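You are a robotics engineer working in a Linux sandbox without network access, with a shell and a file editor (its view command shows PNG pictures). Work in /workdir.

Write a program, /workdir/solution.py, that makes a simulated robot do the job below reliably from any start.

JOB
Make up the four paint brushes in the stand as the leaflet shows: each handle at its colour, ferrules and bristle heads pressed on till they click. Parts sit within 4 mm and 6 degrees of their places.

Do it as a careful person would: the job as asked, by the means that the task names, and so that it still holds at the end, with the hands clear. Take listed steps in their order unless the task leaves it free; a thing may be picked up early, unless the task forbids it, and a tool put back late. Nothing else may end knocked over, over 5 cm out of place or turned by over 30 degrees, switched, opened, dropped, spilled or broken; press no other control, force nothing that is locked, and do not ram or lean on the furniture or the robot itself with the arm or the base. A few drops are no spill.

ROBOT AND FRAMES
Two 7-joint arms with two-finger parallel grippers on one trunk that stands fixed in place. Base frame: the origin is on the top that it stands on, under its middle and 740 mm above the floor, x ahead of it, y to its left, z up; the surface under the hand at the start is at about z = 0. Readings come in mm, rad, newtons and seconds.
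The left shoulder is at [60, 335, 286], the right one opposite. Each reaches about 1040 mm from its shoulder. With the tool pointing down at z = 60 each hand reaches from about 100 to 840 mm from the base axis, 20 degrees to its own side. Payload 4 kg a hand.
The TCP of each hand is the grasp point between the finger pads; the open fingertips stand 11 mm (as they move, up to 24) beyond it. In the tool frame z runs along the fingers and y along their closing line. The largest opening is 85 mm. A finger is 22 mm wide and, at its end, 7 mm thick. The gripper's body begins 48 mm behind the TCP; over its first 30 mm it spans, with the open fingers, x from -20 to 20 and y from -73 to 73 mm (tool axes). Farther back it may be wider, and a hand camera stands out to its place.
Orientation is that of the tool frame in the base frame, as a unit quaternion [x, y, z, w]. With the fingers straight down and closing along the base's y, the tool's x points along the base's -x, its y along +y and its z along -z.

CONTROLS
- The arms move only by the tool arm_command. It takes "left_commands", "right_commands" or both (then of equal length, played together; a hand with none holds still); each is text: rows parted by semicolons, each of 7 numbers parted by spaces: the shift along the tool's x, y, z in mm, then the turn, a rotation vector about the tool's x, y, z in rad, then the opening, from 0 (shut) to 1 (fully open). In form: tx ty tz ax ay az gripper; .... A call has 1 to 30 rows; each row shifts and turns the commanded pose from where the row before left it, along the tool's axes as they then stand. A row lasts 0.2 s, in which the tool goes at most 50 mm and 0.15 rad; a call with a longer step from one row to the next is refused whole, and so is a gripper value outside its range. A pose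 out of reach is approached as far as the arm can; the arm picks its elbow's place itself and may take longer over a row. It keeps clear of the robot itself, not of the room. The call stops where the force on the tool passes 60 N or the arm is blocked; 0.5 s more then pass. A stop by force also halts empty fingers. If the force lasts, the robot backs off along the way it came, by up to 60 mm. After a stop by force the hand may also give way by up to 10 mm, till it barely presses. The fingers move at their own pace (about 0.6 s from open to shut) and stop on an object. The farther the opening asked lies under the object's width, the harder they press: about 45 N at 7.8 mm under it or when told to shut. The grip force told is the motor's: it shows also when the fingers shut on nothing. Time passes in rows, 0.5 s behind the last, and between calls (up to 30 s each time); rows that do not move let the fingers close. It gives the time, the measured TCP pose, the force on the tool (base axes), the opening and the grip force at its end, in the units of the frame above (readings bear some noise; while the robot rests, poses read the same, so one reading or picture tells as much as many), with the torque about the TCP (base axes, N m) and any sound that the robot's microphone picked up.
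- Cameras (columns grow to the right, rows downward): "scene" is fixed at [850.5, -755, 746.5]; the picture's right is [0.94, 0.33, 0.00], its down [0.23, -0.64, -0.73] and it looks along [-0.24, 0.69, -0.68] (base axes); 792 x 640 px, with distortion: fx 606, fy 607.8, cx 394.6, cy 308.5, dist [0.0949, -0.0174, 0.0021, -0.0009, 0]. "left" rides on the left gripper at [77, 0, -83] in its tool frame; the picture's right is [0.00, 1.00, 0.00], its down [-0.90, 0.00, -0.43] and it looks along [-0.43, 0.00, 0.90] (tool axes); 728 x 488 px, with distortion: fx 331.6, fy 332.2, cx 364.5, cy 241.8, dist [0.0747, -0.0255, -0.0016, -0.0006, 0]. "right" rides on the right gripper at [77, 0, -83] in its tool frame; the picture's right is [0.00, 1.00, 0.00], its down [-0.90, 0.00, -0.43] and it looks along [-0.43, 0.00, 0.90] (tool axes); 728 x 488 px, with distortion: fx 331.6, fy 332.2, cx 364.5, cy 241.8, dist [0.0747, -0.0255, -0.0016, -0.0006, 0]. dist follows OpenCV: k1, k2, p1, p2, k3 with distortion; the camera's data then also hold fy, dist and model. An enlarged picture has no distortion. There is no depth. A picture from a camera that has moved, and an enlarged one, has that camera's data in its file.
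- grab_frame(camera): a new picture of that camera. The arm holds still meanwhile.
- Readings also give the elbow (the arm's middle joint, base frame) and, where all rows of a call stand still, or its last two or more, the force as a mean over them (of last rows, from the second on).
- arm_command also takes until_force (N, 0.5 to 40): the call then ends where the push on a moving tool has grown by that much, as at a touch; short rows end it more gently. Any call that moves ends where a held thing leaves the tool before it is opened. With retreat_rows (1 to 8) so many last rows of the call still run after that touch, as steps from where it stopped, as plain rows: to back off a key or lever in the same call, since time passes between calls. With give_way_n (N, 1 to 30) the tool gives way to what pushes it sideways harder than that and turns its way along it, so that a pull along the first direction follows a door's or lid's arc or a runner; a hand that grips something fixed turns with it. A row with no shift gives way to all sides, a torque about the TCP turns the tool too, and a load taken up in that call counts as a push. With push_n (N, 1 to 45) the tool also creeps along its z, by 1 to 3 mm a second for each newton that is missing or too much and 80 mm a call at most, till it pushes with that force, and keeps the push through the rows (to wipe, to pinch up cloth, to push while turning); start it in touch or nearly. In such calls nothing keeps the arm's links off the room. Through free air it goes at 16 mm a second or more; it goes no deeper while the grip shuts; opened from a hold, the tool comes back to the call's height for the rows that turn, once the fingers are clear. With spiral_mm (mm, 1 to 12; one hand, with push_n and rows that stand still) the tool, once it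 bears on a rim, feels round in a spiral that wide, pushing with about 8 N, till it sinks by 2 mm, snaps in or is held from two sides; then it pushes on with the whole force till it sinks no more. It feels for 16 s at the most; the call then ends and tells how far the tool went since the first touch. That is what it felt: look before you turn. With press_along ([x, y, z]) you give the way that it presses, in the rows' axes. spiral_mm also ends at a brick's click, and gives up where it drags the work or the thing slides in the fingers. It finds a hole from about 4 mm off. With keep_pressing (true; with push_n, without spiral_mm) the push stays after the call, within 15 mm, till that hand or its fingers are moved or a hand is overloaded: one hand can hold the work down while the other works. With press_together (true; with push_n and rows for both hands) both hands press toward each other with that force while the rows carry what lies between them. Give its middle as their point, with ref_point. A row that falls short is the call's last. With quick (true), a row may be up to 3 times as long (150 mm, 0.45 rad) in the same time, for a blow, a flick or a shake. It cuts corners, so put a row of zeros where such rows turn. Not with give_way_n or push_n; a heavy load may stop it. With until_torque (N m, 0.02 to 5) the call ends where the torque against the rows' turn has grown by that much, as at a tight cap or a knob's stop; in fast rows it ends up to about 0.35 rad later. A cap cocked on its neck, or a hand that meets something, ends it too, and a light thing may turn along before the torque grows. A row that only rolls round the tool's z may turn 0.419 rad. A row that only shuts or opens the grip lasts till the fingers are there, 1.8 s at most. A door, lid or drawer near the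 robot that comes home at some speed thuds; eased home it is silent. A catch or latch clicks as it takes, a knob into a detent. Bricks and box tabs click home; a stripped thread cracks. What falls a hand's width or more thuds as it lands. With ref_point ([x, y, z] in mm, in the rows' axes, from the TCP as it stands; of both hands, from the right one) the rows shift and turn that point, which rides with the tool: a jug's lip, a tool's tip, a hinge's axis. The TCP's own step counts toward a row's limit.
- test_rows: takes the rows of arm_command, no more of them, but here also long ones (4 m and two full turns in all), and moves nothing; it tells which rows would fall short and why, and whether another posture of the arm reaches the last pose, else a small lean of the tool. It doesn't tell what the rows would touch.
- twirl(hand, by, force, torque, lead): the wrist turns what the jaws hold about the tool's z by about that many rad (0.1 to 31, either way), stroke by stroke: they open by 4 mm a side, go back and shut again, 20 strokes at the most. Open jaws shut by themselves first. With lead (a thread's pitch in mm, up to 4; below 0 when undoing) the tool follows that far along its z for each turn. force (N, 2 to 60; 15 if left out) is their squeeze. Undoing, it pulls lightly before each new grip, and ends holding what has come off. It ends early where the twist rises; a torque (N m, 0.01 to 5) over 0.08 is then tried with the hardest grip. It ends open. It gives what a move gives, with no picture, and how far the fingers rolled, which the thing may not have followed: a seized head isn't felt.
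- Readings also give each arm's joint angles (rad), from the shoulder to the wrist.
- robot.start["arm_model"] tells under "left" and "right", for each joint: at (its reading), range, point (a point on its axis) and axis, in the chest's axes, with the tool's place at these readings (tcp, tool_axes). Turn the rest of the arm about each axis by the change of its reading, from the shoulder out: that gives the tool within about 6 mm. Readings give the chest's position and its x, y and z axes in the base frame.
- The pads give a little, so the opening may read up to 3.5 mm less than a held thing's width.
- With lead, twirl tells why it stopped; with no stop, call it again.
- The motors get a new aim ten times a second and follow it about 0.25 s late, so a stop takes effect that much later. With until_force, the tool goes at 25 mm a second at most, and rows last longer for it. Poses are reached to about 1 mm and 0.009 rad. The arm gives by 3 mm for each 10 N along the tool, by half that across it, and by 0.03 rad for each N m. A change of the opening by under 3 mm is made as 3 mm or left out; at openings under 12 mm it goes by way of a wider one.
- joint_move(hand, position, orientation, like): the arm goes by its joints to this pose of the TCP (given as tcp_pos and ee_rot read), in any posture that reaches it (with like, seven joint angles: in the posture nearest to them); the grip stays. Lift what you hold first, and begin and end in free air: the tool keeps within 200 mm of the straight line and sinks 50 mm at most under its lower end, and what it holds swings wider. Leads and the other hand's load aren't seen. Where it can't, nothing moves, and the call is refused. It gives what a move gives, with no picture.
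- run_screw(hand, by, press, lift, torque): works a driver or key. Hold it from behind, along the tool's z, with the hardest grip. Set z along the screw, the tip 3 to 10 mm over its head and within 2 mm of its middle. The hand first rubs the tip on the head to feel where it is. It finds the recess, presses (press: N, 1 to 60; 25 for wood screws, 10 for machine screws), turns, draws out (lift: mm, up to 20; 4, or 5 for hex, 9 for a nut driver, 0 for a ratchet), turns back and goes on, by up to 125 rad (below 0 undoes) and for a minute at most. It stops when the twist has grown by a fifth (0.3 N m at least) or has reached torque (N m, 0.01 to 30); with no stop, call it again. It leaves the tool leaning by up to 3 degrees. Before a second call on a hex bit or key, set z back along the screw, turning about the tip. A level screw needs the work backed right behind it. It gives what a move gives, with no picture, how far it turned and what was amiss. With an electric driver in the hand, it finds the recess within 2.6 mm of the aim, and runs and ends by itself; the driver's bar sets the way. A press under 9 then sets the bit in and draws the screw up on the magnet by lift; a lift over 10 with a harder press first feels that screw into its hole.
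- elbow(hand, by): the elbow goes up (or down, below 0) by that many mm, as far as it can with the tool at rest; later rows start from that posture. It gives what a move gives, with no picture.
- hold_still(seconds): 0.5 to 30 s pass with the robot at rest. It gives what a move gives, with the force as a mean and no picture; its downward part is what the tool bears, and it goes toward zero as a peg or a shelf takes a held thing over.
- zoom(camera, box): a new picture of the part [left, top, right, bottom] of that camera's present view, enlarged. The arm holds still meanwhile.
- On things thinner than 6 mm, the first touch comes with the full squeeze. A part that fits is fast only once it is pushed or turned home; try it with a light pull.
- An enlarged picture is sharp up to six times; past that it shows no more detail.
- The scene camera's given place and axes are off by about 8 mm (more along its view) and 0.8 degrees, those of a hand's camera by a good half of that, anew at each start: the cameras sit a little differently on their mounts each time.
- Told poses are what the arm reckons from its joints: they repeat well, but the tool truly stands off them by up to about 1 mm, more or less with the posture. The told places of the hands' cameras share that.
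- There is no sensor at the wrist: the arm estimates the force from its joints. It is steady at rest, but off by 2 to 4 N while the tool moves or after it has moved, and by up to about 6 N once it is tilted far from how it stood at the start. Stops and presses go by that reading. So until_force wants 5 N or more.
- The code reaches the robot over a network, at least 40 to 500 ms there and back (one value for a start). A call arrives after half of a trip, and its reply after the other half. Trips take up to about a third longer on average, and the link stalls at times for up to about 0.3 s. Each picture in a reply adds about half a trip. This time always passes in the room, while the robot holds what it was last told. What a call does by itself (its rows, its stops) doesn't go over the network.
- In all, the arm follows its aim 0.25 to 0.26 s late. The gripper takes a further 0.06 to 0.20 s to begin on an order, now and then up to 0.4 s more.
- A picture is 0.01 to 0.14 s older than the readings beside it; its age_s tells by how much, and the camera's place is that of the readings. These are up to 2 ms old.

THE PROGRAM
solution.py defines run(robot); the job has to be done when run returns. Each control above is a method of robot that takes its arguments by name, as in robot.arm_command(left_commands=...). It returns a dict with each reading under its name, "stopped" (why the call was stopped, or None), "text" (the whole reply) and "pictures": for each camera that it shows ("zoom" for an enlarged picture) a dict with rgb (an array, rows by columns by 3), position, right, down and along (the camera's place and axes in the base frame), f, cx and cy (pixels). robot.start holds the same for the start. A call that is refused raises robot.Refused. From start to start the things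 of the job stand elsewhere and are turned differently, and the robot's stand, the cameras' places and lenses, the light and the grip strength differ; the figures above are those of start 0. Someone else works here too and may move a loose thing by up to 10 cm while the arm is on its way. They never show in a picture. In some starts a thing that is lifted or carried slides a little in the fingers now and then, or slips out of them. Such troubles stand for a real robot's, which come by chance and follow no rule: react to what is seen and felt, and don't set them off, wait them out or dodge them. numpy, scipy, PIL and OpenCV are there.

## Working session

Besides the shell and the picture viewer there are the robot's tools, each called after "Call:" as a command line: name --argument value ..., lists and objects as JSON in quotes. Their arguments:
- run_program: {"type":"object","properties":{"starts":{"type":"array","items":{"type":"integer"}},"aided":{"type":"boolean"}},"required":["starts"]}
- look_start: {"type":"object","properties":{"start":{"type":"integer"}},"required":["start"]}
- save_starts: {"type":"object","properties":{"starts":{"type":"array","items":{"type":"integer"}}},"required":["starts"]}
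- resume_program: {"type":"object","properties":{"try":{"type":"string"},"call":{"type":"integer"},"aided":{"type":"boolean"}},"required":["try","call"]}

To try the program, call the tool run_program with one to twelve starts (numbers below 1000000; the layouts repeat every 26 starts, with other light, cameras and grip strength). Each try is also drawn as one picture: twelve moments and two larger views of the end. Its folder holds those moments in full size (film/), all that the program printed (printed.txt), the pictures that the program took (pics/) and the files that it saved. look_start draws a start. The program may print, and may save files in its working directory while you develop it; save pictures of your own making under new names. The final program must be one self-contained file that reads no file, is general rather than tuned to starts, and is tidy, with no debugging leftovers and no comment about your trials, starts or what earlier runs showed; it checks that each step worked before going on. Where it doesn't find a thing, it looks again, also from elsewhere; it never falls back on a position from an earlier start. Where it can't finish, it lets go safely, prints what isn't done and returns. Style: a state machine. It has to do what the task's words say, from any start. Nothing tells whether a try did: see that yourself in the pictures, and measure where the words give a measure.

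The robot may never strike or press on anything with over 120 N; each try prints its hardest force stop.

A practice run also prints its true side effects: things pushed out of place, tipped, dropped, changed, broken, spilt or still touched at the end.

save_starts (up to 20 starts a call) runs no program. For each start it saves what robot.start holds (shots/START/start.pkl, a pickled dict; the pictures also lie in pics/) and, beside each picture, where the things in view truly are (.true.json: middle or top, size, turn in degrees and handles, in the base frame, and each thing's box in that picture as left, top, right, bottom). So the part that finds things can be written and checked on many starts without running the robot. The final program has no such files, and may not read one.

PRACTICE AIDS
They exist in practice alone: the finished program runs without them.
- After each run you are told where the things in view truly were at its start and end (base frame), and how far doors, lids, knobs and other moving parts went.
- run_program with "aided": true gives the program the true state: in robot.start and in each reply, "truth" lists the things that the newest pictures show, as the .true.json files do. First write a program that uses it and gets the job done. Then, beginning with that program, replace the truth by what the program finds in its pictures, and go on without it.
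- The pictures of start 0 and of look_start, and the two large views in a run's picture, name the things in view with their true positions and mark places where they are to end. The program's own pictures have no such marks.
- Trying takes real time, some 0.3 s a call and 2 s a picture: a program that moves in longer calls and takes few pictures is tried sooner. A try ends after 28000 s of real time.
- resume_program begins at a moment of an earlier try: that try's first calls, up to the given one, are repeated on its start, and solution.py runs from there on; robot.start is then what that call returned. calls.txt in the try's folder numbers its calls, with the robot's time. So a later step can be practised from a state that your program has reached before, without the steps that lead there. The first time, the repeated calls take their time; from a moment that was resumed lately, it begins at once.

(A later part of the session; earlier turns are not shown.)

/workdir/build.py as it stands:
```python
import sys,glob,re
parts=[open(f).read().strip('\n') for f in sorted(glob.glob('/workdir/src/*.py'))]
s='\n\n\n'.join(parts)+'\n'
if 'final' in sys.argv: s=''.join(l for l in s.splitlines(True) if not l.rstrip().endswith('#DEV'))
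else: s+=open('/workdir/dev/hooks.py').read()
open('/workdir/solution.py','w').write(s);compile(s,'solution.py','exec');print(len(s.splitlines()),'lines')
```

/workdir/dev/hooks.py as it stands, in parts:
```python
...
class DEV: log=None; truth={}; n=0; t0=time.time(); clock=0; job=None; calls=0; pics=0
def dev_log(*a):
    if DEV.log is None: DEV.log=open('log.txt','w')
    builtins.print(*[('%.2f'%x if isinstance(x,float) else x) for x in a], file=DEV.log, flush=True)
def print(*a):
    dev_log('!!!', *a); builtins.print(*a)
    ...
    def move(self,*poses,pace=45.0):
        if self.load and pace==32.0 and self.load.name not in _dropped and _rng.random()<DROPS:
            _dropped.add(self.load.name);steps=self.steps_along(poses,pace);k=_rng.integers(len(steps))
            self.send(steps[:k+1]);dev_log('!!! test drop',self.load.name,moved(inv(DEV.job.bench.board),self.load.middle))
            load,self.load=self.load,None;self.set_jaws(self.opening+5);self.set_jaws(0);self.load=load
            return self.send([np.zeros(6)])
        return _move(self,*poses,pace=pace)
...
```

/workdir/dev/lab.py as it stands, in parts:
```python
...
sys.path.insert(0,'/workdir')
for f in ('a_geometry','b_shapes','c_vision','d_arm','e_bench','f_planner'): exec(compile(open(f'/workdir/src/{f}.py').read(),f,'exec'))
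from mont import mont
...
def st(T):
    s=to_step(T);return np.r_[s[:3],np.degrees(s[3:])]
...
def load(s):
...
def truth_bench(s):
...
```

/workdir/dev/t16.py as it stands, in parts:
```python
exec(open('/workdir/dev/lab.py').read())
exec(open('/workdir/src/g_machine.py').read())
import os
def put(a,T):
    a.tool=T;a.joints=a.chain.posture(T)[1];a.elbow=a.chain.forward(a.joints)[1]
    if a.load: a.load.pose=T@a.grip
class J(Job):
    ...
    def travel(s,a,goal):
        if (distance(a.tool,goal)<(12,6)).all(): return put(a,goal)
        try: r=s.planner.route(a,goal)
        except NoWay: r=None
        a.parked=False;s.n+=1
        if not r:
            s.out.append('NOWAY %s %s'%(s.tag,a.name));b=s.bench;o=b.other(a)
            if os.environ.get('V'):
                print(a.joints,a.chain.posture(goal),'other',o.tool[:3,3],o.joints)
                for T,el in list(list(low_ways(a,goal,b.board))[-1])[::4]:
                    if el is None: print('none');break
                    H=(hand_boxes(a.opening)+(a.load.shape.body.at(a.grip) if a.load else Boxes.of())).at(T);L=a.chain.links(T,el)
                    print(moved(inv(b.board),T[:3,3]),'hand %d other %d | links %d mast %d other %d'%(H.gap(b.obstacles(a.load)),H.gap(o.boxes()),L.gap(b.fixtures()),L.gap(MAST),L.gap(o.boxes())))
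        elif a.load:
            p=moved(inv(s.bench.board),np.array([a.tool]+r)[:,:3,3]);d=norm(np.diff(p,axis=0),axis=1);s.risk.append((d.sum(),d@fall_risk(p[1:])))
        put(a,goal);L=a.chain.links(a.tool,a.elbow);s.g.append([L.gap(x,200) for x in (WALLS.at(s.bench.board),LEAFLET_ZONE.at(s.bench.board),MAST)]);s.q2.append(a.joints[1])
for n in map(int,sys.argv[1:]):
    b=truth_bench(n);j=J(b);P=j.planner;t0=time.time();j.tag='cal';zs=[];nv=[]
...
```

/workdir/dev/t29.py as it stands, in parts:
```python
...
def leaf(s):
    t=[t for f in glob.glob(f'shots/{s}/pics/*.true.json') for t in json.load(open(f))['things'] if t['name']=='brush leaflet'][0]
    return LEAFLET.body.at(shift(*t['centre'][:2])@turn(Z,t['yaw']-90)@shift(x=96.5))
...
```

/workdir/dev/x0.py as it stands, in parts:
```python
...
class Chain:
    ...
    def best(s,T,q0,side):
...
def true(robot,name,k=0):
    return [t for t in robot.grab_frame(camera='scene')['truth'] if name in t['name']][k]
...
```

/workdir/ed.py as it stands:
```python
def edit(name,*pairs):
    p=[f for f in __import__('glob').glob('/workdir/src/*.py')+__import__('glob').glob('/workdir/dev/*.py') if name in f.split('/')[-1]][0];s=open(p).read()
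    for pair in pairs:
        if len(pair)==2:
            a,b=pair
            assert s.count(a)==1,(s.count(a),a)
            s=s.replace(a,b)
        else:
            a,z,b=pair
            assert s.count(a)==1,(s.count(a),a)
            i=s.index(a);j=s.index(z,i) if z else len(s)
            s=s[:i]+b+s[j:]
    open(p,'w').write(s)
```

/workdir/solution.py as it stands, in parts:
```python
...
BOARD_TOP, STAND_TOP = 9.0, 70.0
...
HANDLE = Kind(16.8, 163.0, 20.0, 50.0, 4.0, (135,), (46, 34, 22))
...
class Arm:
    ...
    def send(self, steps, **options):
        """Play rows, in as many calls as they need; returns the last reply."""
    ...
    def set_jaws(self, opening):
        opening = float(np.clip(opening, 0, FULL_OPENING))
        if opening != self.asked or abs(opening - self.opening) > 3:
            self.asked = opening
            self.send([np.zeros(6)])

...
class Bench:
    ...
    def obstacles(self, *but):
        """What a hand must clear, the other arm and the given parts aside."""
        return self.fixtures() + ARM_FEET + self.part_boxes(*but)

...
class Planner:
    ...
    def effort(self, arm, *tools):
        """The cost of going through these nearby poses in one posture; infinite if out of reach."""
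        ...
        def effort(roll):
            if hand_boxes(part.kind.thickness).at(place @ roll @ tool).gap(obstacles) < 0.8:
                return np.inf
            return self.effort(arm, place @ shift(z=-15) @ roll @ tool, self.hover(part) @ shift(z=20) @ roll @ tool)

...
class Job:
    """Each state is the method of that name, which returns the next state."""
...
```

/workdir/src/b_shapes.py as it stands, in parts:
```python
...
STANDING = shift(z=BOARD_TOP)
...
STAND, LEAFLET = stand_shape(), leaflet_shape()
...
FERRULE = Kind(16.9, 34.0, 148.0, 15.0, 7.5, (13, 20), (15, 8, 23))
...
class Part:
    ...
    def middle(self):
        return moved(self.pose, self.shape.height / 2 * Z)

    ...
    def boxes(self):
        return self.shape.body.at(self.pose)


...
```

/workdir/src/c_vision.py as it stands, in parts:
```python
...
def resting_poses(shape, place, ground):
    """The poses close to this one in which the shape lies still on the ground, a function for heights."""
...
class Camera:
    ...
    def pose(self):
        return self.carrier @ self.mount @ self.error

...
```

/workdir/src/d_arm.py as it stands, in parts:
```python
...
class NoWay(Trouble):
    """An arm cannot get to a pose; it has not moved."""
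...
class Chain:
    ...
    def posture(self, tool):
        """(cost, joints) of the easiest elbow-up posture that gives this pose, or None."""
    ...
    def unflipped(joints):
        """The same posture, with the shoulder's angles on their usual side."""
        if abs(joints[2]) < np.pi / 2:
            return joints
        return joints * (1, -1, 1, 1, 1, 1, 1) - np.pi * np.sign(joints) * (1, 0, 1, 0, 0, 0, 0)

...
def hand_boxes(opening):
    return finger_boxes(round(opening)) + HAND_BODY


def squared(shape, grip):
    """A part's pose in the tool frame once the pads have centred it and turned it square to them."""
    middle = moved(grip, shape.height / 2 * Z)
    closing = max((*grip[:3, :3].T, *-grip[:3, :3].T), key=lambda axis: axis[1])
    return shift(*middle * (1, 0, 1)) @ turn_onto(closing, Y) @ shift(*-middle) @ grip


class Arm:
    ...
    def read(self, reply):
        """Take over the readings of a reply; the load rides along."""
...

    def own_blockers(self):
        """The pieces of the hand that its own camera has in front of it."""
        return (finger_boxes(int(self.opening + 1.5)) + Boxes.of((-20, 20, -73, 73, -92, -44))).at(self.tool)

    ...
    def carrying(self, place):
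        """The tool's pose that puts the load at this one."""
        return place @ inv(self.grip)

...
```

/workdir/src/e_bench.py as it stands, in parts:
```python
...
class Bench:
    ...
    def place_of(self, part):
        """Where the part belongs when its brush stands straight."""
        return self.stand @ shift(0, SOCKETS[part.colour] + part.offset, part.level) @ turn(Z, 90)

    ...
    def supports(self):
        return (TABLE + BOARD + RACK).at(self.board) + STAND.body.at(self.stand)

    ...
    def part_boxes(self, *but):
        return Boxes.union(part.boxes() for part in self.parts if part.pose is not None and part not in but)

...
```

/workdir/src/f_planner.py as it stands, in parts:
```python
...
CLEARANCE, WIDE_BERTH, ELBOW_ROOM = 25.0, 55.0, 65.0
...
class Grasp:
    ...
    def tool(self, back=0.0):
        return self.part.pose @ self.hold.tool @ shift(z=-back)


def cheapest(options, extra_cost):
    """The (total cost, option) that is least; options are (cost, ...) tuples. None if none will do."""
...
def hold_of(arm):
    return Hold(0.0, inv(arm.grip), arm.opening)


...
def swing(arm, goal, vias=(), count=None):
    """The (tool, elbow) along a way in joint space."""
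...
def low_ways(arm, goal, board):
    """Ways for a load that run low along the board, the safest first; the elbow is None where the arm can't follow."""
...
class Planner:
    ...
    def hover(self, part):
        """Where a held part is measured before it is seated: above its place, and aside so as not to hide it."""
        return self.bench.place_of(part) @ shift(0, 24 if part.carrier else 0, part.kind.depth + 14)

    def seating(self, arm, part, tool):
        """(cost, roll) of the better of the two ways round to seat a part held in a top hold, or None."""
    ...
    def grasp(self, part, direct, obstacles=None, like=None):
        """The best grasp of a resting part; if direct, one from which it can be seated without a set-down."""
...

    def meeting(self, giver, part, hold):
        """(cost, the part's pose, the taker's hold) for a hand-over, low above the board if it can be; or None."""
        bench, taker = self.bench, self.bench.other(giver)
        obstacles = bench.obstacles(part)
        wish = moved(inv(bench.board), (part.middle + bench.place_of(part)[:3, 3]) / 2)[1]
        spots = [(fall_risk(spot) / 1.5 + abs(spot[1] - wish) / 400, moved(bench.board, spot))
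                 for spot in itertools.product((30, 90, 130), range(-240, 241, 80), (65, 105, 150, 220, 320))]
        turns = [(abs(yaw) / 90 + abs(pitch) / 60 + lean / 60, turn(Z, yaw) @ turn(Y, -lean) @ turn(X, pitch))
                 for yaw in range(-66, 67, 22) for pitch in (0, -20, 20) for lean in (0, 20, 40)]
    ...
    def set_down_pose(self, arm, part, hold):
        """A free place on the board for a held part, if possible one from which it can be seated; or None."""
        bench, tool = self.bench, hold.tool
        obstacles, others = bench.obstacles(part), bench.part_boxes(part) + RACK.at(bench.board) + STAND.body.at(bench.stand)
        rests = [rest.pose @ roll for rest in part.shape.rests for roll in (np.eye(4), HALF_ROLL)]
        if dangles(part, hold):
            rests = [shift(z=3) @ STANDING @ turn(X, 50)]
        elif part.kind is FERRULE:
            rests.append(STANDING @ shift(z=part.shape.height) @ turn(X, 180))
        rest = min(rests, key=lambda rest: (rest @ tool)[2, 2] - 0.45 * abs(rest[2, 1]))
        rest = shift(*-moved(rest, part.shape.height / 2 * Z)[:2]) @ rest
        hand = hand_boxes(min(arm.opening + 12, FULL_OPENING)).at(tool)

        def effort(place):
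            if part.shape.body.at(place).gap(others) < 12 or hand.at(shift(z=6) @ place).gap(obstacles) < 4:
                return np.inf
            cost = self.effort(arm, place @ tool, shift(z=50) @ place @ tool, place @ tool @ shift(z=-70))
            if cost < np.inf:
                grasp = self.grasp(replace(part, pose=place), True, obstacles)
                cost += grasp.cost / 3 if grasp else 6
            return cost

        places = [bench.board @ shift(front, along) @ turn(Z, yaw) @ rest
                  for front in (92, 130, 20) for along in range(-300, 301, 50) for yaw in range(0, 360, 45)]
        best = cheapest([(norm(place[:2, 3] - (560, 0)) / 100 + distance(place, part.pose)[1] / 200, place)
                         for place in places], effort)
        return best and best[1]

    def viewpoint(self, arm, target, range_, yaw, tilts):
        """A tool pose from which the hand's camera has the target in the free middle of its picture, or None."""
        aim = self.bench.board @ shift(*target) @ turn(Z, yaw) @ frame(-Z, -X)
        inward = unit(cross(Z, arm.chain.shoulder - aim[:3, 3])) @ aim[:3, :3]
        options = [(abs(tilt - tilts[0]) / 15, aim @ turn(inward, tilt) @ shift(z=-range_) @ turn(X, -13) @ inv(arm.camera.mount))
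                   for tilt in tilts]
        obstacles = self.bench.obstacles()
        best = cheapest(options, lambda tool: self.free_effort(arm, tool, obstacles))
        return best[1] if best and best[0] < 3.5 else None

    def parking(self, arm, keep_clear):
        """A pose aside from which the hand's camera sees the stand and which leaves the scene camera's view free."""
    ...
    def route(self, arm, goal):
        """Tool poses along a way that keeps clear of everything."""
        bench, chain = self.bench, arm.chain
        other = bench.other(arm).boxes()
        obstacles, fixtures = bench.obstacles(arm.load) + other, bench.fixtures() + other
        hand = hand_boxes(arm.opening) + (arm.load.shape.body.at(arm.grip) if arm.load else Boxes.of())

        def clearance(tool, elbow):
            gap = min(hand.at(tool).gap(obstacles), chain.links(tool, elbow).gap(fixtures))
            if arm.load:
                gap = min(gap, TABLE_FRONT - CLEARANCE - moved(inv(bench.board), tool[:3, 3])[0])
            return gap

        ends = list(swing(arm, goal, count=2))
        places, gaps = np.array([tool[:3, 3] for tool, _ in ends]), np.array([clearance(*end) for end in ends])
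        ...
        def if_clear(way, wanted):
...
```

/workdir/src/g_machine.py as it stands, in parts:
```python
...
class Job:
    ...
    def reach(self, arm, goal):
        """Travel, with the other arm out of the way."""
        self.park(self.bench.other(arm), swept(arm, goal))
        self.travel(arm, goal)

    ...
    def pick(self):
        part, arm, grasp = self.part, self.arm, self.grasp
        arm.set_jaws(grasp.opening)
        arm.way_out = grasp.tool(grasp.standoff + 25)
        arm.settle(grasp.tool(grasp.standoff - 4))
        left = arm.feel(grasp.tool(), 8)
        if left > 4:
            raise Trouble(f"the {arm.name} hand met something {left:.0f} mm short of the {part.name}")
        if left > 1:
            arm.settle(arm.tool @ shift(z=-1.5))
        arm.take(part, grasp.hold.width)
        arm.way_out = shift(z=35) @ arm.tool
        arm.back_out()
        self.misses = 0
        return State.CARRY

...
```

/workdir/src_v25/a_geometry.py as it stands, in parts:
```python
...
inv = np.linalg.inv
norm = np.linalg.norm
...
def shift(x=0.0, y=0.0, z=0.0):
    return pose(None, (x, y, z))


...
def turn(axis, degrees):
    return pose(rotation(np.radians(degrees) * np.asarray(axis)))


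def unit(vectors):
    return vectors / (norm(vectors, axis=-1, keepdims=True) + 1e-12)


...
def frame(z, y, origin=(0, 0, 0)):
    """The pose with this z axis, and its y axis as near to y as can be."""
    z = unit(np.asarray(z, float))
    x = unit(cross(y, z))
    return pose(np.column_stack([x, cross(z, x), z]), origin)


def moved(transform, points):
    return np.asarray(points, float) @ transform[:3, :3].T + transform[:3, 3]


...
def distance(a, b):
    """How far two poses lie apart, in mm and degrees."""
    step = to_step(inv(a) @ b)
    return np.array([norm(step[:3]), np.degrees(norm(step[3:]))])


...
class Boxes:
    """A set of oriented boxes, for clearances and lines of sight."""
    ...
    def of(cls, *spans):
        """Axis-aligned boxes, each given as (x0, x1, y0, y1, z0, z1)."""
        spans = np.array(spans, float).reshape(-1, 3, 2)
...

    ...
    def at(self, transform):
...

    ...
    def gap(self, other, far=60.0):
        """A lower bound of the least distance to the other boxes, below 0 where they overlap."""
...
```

```bash
cd /workdir && cat > /tmp/e1.py <<'E'
from ed import edit
edit('f_planner',
('''    def meeting(self, giver, part, hold):''','''    def lifted(self, arm):
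        """The tool's pose with its load lifted: straight up, or on a slant from under something."""
        hand, others = arm.loaded_hand(), self.bench.part_boxes(arm.load)
        tools = [shift(*self.bench.board[:3, :3] @ (front, 0, 35)) @ arm.tool for front in (0, 15, -15, 35, -35)]
        return max(tools, key=lambda tool: hand.at(tool).gap(others, 2))

    def meeting(self, giver, part, hold):'''),
('''        hand = hand_boxes(arm.opening) + (arm.load.shape.body.at(arm.grip) if arm.load else Boxes.of())
''','''        hand = arm.loaded_hand()
'''),
('''        rest = min(rests, key=lambda rest: (rest @ tool)[2, 2] - 0.45 * abs(rest[2, 1]))
        rest = shift(*-moved(rest, part.shape.height / 2 * Z)[:2]) @ rest
''',''),
('''        places = [bench.board @ shift(front, along) @ turn(Z, yaw) @ rest
''','''    def viewpoint(''','''        for rest in sorted(rests, key=lambda rest: (rest @ tool)[2, 2] - 0.45 * abs(rest[2, 1])):
            centred = shift(*-moved(rest, part.shape.height / 2 * Z)[:2]) @ rest
            places = [bench.board @ shift(front, along) @ turn(Z, yaw) @ centred
                      for front in (92, 130, 20) for along in range(-300, 301, 50) for yaw in range(0, 360, 45)]
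            if best := cheapest([(norm(place[:2, 3] - (560, 0)) / 100 + distance(place, part.pose)[1] / 200, place)
                                 for place in places], effort):
                return best[1]
        return None

'''),
)
edit('d_arm',
('''    def own_blockers(self):''','''    def loaded_hand(self):
        """The hand and what it holds, in the tool frame."""
        return hand_boxes(self.opening) + (self.load.shape.body.at(self.grip) if self.load else Boxes.of())

    def own_blockers(self):'''))
edit('g_machine',('arm.way_out = shift(z=35) @ arm.tool','arm.way_out = self.planner.lifted(arm)'))
E
PYTHONPATH=. python /tmp/e1.py; cat > dev/t30.py <<'E'
exec(open('/workdir/dev/t16.py').read().split('for n in map(int')[0])
rng=np.random.default_rng(int(sys.argv[1]));t0=time.time();res={}
def leaf(s):
    t=[t for f in glob.glob(f'shots/{s}/pics/*.true.json') for t in json.load(open(f))['things'] if t['name']=='brush leaflet'][0]
    return LEAFLET.body.at(shift(*t['centre'][:2])@turn(Z,t['yaw']-90)@shift(x=96.5))
while time.time()-t0<float(sys.argv[2]):
    s=rng.integers(26);b=truth_bench(s);j=J(b);P=j.planner;p=b.parts[rng.integers(13)];L=leaf(s);b.leaflet=L.at(inv(b.board))
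    for q in b.parts:
        q.seated=q is not p and (q.level<p.level or q.level==p.level and rng.random()<.5)
        if q.seated: q.pose=b.place_of(q)
    rests=[r.pose for r in p.shape.rests]+[STANDING@shift(z=34)@turn(X,180)]*(p.kind is FERRULE)
    k=0 if rng.random()<.6 else rng.integers(len(rests));R=rests[k];R=shift(*-moved(R,Z*p.shape.height/2)[:2])@R
    u,v,yaw=rng.uniform(-150,90),rng.normal()*110,rng.choice([0,90,180,270])+rng.normal()*20
    p.pose=resting_poses(p.shape,b.board@shift(u,v)@turn(Z,yaw)@R,b.ground)[0]
    if p.boxes().gap(b.supports()+L)<-2.5 or p.boxes().gap(b.part_boxes(p))<0 or k and abs(p.pose[2,:3]).max()<.98: continue
    seq='';tag='%d %s r%d u%d v%d z%d y%d'%(round(st(b.board)[5]),p.name,k,u,v,p.middle[2],yaw%180)
    try:
        for a in b.arms: put(a,P.parking(a,Boxes.of()));a.parked=True
        for _ in range(4):
            g=P.grasp(p,True) or P.grasp(p,False)
            if not g: seq+='!G';break
            a=g.arm;j.tag='app';j.reach(a,g.tool(g.standoff+25));put(a,g.tool());a.load=p;a.grip=squared(p.shape,inv(g.hold.tool));a.opening=g.hold.width;put(a,P.lifted(a));h=hold_of(a)
            if r:=P.seating(a,p,h.tool): a.grip=a.grip@r[1];j.tag='hover';j.reach(a,a.carrying(shift(z=20)@P.hover(p)));seq+='S';break
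            if m:=P.meeting(a,p,h): j.tag='meet';j.reach(a,a.carrying(m[1]));seq+='M';break
            T=P.set_down_pose(a,p,h)
            if T is None: seq+='!D';break
            j.tag='down';j.reach(a,a.carrying(shift(z=50)@T));put(a,a.carrying(T));a.load=None;put(a,a.tool@shift(z=-70));seq+='d'
        else: seq+='!L'
    except Trouble as e: seq+='!T'
    if j.out: seq+='!N'
    res[seq]=res.get(seq,0)+1
    if '!' in seq: print(tag,seq,*j.out,flush=True)
print(res)
E
python dev/t30.py 1 450 > o1.txt 2>&1 & python dev/t30.py 2 450; wait; cat o1.txt
```

```text
0 medium ferrule r2 u11 v-89 z96 y82 !G
45 second twin head r0 u21 v20 z76 y102 M!N NOWAY meet left
{'M': 84, 'dM': 8, '!G': 1, 'dS': 2, 'S': 1, 'M!N': 1}
45 narrow head r2 u-84 v2 z21 y86 M!N NOWAY meet right
45 orange handle r0 u57 v96 z62 y90 M!N NOWAY meet left
-45 second twin head r0 u-60 v-46 z18 y1 M!N NOWAY meet right
0 medium head r0 u-20 v17 z76 y88 dM!N NOWAY down left
{'M': 86, 'S': 8, 'dM': 10, 'M!N': 3, 'dM!N': 1}
```

```bash
cd /workdir && python - <<'E'
s=open('dev/t30.py').read()
s=s.replace("    try:\n        for a in b.arms: put","    if sys.argv[3:] and not any(x in tag for x in sys.argv[3:]): continue\n    try:\n        for a in b.arms: put")
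open('dev/t30.py','w').write(s)
s=open('dev/t16.py').read()
s=s.replace("                for T,el in list(list(low_ways(a,goal,b.board))[-1])[::4]:","                print('tool',(inv(b.board)@a.tool)[:3].T.round(2).tolist(),'goal',(inv(b.board)@goal)[:3].T.round(2).tolist())\n                for T,el in list(swing(a,goal,count=5)):")
open('dev/t16.py','w').write(s)
E
V=1 python dev/t30.py 1 60 'u21 v20' > o1.txt 2>&1 & V=1 python dev/t30.py 2 100 'u-84 v2 ' 'u57 v96' 'u-60 v-46' 'u-20 v17'; wait; cat o1.txt
```

```text
{}
{}
```

```bash
cd /workdir && V=1 python dev/t30.py 1 330 'u21 v20' > o1.txt 2>&1 & cd /workdir; V=1 python dev/t30.py 2 400 'u-84 v2 ' 'u57 v96' 'u-60 v-46' 'u-20 v17'; wait; cat o1.txt
```

```text
{}
{}
```

```bash
cd /workdir && grep -n "argv\[3" -B2 -A3 dev/t30.py; python - <<'E'
import sys
src=open('/workdir/dev/t30.py').read().replace("    if sys.argv[3:] and","    print(tag,end=' | ')\n    if sys.argv[3:] and")
sys.argv=['x','2','8','zzz'];exec(src)
E
```

```text
15-    if p.boxes().gap(b.supports()+L)<-2.5 or p.boxes().gap(b.part_boxes(p))<0 or k and abs(p.pose[2,:3]).max()<.98: continue
16-    seq='';tag='%d %s r%d u%d v%d z%d y%d'%(round(st(b.board)[5]),p.name,k,u,v,p.middle[2],yaw%180)
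17:    if sys.argv[3:] and not any(x in tag for x in sys.argv[3:]): continue
18-    try:
19-        for a in b.arms: put(a,P.parking(a,Boxes.of()));a.parked=True
20-        for _ in range(4):
0 yellow handle r0 u-48 v-10 z51 y10 | 0 first twin head r2 u-73 v86 z29 y131 | -45 narrow ferrule r0 u-30 v-61 z78 y109 | 45 medium ferrule r2 u65 v133 z35 y91 | 0 narrow head r0 u-106 v-19 z15 y12 | 0 double ferrule r0 u74 v0 z20 y165 | 45 double ferrule r0 u-148 v-47 z8 y76 | 0 wide head r0 u-99 v35 z15 y80 | 0 blue handle r0 u58 v98 z62 y70 | -45 wide head r0 u61 v76 z45 y163 | 0 medium ferrule r2 u11 v-89 z96 y82 | 45 orange handle r0 u63 v82 z56 y88 | 0 double ferrule r2 u-85 v-27 z48 y13 | 45 medium head r0 u69 v-216 z15 y2 | -45 medium head r0 u-106 v-93 z15 y6 | 45 narrow ferrule r0 u-128 v-64 z13 y80 | 45 first twin head r2 u-65 v11 z27 y74 | -45 narrow head r0 u-76 v-135 z17 y83 | -45 narrow ferrule r0 u-72 v-137 z17 y127 | -45 yellow handle r0 u-46 v-149 z22 y16 | 0 narrow ferrule r0 u23 v-58 z78 y89 | 0 medium ferrule r0 u45 v-136 z78 y64 | 0 narrow ferrule r0 u25 v-58 z78 y105 | 0 medium head r0 u-96 v101 z15 y46 | -45 medium head r0 u26 v190 z18 y71 | 0 first twin head r0 u28 v26 z75 y160 | -45 first twin head r0 u-87 v20 z15 y75 | 0 narrow ferrule r3 u29 v-62 z87 y92 | -45 first twin head r0 u54 v113 z76 y144 | 0 wide ferrule r2 u73 v93 z41 y171 | 45 medium ferrule r3 u76 v112 z28 y16 | 0 medium head r0 u-49 v-49 z76 y67 | -45 double ferrule r0 u-96 v-61 z17 y81 | 0 second twin head r0 u50 v9 z74 y69 | 0 yellow handle r0 u77 v14 z17 y7 | -45 blue handle r0 u-99 v168 z44 y80 | 45 first twin head r0 u-42 v-171 z20 y29 | 0 narrow ferrule r0 u73 v-22 z17 y52 | -45 wide head r0 u38 v-193 z76 y165 | 45 wide ferrule r0 u67 v43 z21 y36 | 0 yellow handle r0 u6 v-127 z77 y81 |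 0 double ferrule r0 u-95 v-53 z17 y166 | 45 narrow ferrule r0 u80 v96 z17 y67 | -45 second twin head r0 u-89 v81 z15 y74 | 0 wide ferrule r0 u-102 v74 z17 y105 | -45 blue handle r0 u-49 v-19 z56 y167 | -45 wide ferrule r0 u-79 v-12 z20 y165 | 45 first twin head r2 u26 v-231 z27 y25 | 0 narrow head r2 u-83 v-65 z21 y111 | -45 narrow ferrule r0 u-21 v-184 z20 y85 | -45 wide ferrule r0 u76 v119 z17 y100 | 0 medium ferrule r0 u-112 v30 z17 y109 | -45 wide ferrule r0 u-89 v237 z17 y176 | 0 double ferrule r0 u80 v135 z20 y18 | 45 second twin head r0 u-18 v-233 z15 y80 | 0 narrow head r0 u-122 v329 z12 y82 | 0 double ferrule r0 u-39 v38 z78 y159 | 45 second twin head r0 u61 v-20 z18 y99 | 45 double ferrule r1 u-24 v151 z87 y94 | 0 double ferrule r0 u-43 v-198 z20 y108 | 45 narrow ferrule r3 u-104 v30 z25 y3 | 45 double ferrule r0 u83 v-218 z17 y6 | -45 narrow head r2 u79 v102 z24 y4 | 45 orange handle r0 u75 v-119 z20 y22 | -45 narrow ferrule r0 u-66 v75 z20 y31 | 45 double ferrule r0 u-36 v181 z78 y168 | 0 medium head r0 u-97 v-138 z15 y153 | 0 first twin head r0 u42 v-4 z76 y37 | -45 narrow ferrule r2 u-67 v-81 z23 y82 | -45 first twin head r0 u25 v-238 z15 y105 | 45 wide head r0 u35 v-218 z17 y147 | 45 narrow ferrule r0 u57 v8 z21 y68 | {}
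```

```bash
cd /workdir; V=1 python dev/t30.py 2 30 'u21 v20' > o1.txt 2>&1 & V=1 python dev/t30.py 1 90 'u-84 v2 ' 'u57 v96' 'u-60 v-46' 'u-20 v17'; wait; cat o1.txt
```

```text
[ 0.55  0.57 -0.    2.01 -0.43  0.65 -1.05] (np.float64(0.22421676261900228), array([-0.09,  0.83, -0.  ,  1.76, -1.14,  0.7 ,  2.24])) other [281.75 289.3  386.1 ] [-0.28 -0.31 -0.    1.91 -0.33  1.5  -1.7 ]
tool [[-0.07, -0.96, -0.26], [-1.0, 0.07, 0.0], [0.02, 0.26, -0.97], [-83.26, 26.19, 74.43]] goal [[0.73, 0.31, 0.61], [0.39, -0.92, 0.0], [0.56, 0.24, -0.79], [3.42, -251.28, 57.24]]
[-83.26  26.19  74.43] hand 2 other 60 | links 60 mast 60 other 60
[-48.83 -19.61  68.35] hand -26 other 60 | links 60 mast 60 other 60
[-19.07 -81.19  63.79] hand -37 other 60 | links 60 mast 60 other 60
[   0.28 -159.02   60.19] hand -27 other 60 | links 60 mast 60 other 60
[   3.42 -251.28   57.24] hand 21 other 60 | links 60 mast 60 other 60
45 narrow head r2 u-84 v2 z21 y86 M!N NOWAY meet right
[ 0.22  0.67  0.    1.69 -0.52  1.15 -0.71] (np.float64(0.21385808483281687), array([ 0.14,  0.85,  0.  ,  1.57, -0.98,  0.89,  2.14])) other [ 496.44 -280.57  386.97] [-0.12  0.34 -0.    1.25 -0.33  1.64 -1.33]
tool [[0.84, 0.01, -0.54], [0.01, -1.0, 0.0], [-0.54, -0.01, -0.84], [35.61, 96.46, 128.05]] goal [[-0.54, -0.54, 0.65], [-0.71, 0.71, 0.0], [-0.46, -0.46, -0.76], [115.13, -54.87, 92.63]]
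[ 35.61  96.46 128.05] hand 6 other 60 | links 60 mast 60 other 60
[ 46.75  53.93 118.56] hand -16 other 60 | links 60 mast 60 other 60
[ 63.7   14.04 110.05] hand 10 other 60 | links 60 mast 60 other 60
[ 86.57 -22.39 101.59] hand 35 other 60 | links 60 mast 60 other 60
[115.13 -54.87  92.63] hand 29 other 60 | links 60 mast 60 other 60
45 orange handle r0 u57 v96 z62 y90 M!N NOWAY meet left
[ 1.17  0.9  -0.    1.39  0.51  1.09 -2.22] (np.float64(0.505915249382084), array([-0.32,  0.96, -0.  ,  2.34, -1.7 ,  1.23, -1.94])) other [500.71 360.45 386.21] [-0.29  0.38  0.    1.19 -0.31  1.7  -1.21]
tool [[0.88, 0.02, 0.47], [0.03, -1.0, 0.0], [0.47, 0.01, -0.88], [-75.67, -46.52, 66.61]] goal [[-0.86, -0.17, 0.48], [0.35, 0.47, 0.81], [-0.37, 0.86, -0.35], [142.74, -174.84, 108.13]]
[-75.67 -46.52  66.61] hand 9 other 60 | links 56 mast 60 other 60
[ -23.13 -220.6    15.21] hand -51 other 60 | links 60 mast 60 other 60
[ -63.35 -272.36   45.38] hand -7 other 60 | links 60 mast 60 other 60
[ -27.84 -204.69   94.81] hand 3 other 60 | links 60 mast 60 other 60
[ 142.74 -174.84  108.13] hand 45 other 60 | links 60 mast 60 other 60
-45 second twin head r0 u-60 v-46 z18 y1 M!N NOWAY meet right
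[ 0.86  0.52 -0.    1.85  0.42  0.59  1.98] (np.float64(0.16164942475065572), array([ 0.32,  0.8 ,  0.  ,  1.47, -0.41,  0.82, -1.62])) other [ 503.24 -360.2   386.8 ] [-0.29  0.37 -0.    1.19 -0.32  1.69 -1.24]
tool [[-0.95, 0.02, -0.31], [0.03, 1.0, 0.0], [0.31, -0.01, -0.95], [-48.98, 18.34, 130.54]] goal [[0.0, 0.95, -0.31], [1.0, -0.0, 0.0], [-0.0, -0.31, -0.95], [92.0, 78.27, 84.54]]
[-48.98  18.34 130.54] hand 3 other 60 | links 60 mast 60 other 60
[-19.71  38.55 112.12] hand -33 other 60 | links 60 mast 60 other 60
[11.39 52.62 97.37] hand -41 other 60 | links 60 mast 60 other 60
[48.24 64.64 87.73] hand -27 other 60 | links 60 mast 60 other 60
[92.   78.27 84.54] hand 10 other 60 | links 57 mast 60 other 60
0 medium head r0 u-20 v17 z76 y88 dM!N NOWAY down left
{'M!N': 3, 'dM!N': 1}
[ 0.37  0.64  0.    1.6  -0.37  0.99 -1.16] (np.float64(0.09320425956412363), array([ 0.09,  1.13,  0.  ,  1.22, -1.14,  1.09, -0.93])) other [ 496.44 -280.57  386.97] [-0.12  0.34 -0.    1.25 -0.33  1.64 -1.33]
tool [[0.93, 0.21, -0.31], [0.22, -0.97, 0.0], [-0.3, -0.07, -0.95], [50.66, 27.61, 132.34]] goal [[0.42, 0.42, -0.81], [0.71, -0.71, 0.0], [-0.57, -0.57, -0.59], [155.84, -134.16, 64.51]]
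[ 50.66  27.61 132.34] hand 7 other 60 | links 60 mast 60 other 60
[ 58.82 -14.65 112.34] hand -18 other 60 | links 60 mast 60 other 60
[ 78.39 -57.96  94.79] hand 12 other 60 | links 60 mast 60 other 60
[110.63 -99.02  79.1 ] hand 24 other 60 | links 60 mast 60 other 60
[ 155.84 -134.16   64.51] hand 21 other 60 | links 60 mast 60 other 60
45 second twin head r0 u21 v20 z76 y102 M!N NOWAY meet left
{'M!N': 1}
```

```bash
cd /workdir && cat > /tmp/e1.py <<'E'
from ed import edit
edit('f_planner',
('''def joint_ways(arm, goal):
    """Ways in joint space, from the straight one to ever wider detours."""
    chain, random = arm.chain, np.random.default_rng(0)
    start, end = chain.unflipped(arm.joints), chain.posture(goal)[1]
''','''def joint_ways(arm, goal, outset=()):
    """Ways in joint space, from the straight one to ever wider detours; they begin with the outset's postures."""
    chain, random = arm.chain, np.random.default_rng(0)
    start, end = (chain.unflipped(arm.joints), *outset)[-1], chain.posture(goal)[1]
'''),
('''    return (swing(arm, goal, vias) for vias in detours)
''','''    return (swing(arm, goal, (*outset, *vias)) for vias in detours)


def escapes(arm, goal):
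    """Ways that first draw straight back out of a tight spot."""
    back = -arm.tool[:3, 2]
    for length, way in itertools.product((120, 260), (back, Z, unit(back + Z), unit(back * (1, 1, 0.2)))):
        postures = [arm.chain.posture(shift(*way * gone) @ arm.tool) for gone in range(20, length + 1, 20)]
        if all(postures):
            yield from joint_ways(arm, goal, [joints for _, joints in postures])
'''),
('''        for wanted in (self.berth - 1 if''','''        raise NoWay(f"no clear way''','''        def usual_ways():
            return itertools.chain(low_ways(arm, goal, bench.board) if arm.load else (), joint_ways(arm, goal))

        berth = self.berth - 1 if arm.load else max(self.berth, CLEARANCE)
        for wanted, ways in ((berth, usual_ways), (10, usual_ways), (10, lambda: escapes(arm, goal))):
            for way in ways():
                if tools := if_clear(way, wanted):
                    return tools
'''),
)
E
PYTHONPATH=. python /tmp/e1.py; python dev/t30.py 2 30 'u21 v20' > o1.txt 2>&1 & python dev/t30.py 1 150 'u-84 v2 ' 'u57 v96' 'u-60 v-46' 'u-20 v17'; wait; cat o1.txt
```

```text
45 narrow head r2 u-84 v2 z21 y86 M!N NOWAY meet right
45 orange handle r0 u57 v96 z62 y90 M!N NOWAY meet left
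0 medium head r0 u-20 v17 z76 y88 dM!N NOWAY down left
{'M!N': 2, 'M': 1, 'dM!N': 1}
{'M': 1}
```

```bash
cd /workdir && cat > /tmp/e1.py <<'E'
from ed import edit
edit('f_planner',
('''        def if_clear(way, wanted):
''','''        def if_clear(way, wanted, widening):
            """The way's tool poses, if its clearance widens from that of its ends to the one wanted."""
'''),
('*gaps + 0.2 * norm','*gaps + widening * norm'),
('''        for wanted, ways in ((berth''','''                    return tools
        raise''','''        for wanted, widening, ways in ((berth, 0.2, usual_ways()), (10, 0.2, usual_ways()), (10, 0.04, escapes(arm, goal))):
            for way in ways:
                if tools := if_clear(way, wanted, widening):
'''),
('''            return itertools.chain(low_ways(arm, goal, bench.board) if arm.load else (), joint_ways(arm, goal))
''','''            if arm.load:
                yield from low_ways(arm, goal, bench.board)
            yield from joint_ways(arm, goal)
'''),
)
E
PYTHONPATH=. python /tmp/e1.py; python dev/t30.py 3 500 > o1.txt 2>&1 & python dev/t30.py 1 100 'u-84 v2 ' 'u57 v96' 'u-60 v-46' 'u-20 v17'; python dev/t30.py 4 400; wait; cat o1.txt
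```

```text
45 orange handle r0 u57 v96 z62 y90 M!N NOWAY meet left
{'M': 2, 'M!N': 1, 'dM': 1}
-45 medium ferrule r2 u-40 v-82 z41 y65 !G
-45 wide head r1 u35 v42 z48 y96 !G
-45 medium ferrule r3 u13 v19 z87 y65 !G
-45 narrow head r2 u43 v7 z26 y110 !G
-45 red handle r0 u10 v-65 z77 y98 M!N NOWAY meet right
{'dM': 5, 'M': 70, 'S': 4, '!G': 4, 'M!N': 1}
0 narrow ferrule r3 u-42 v103 z31 y54 !G
45 narrow head r1 u20 v60 z104 y112 !G
{'M': 121, 'dM': 4, 'dS': 3, 'S': 4, '!G': 2}
```

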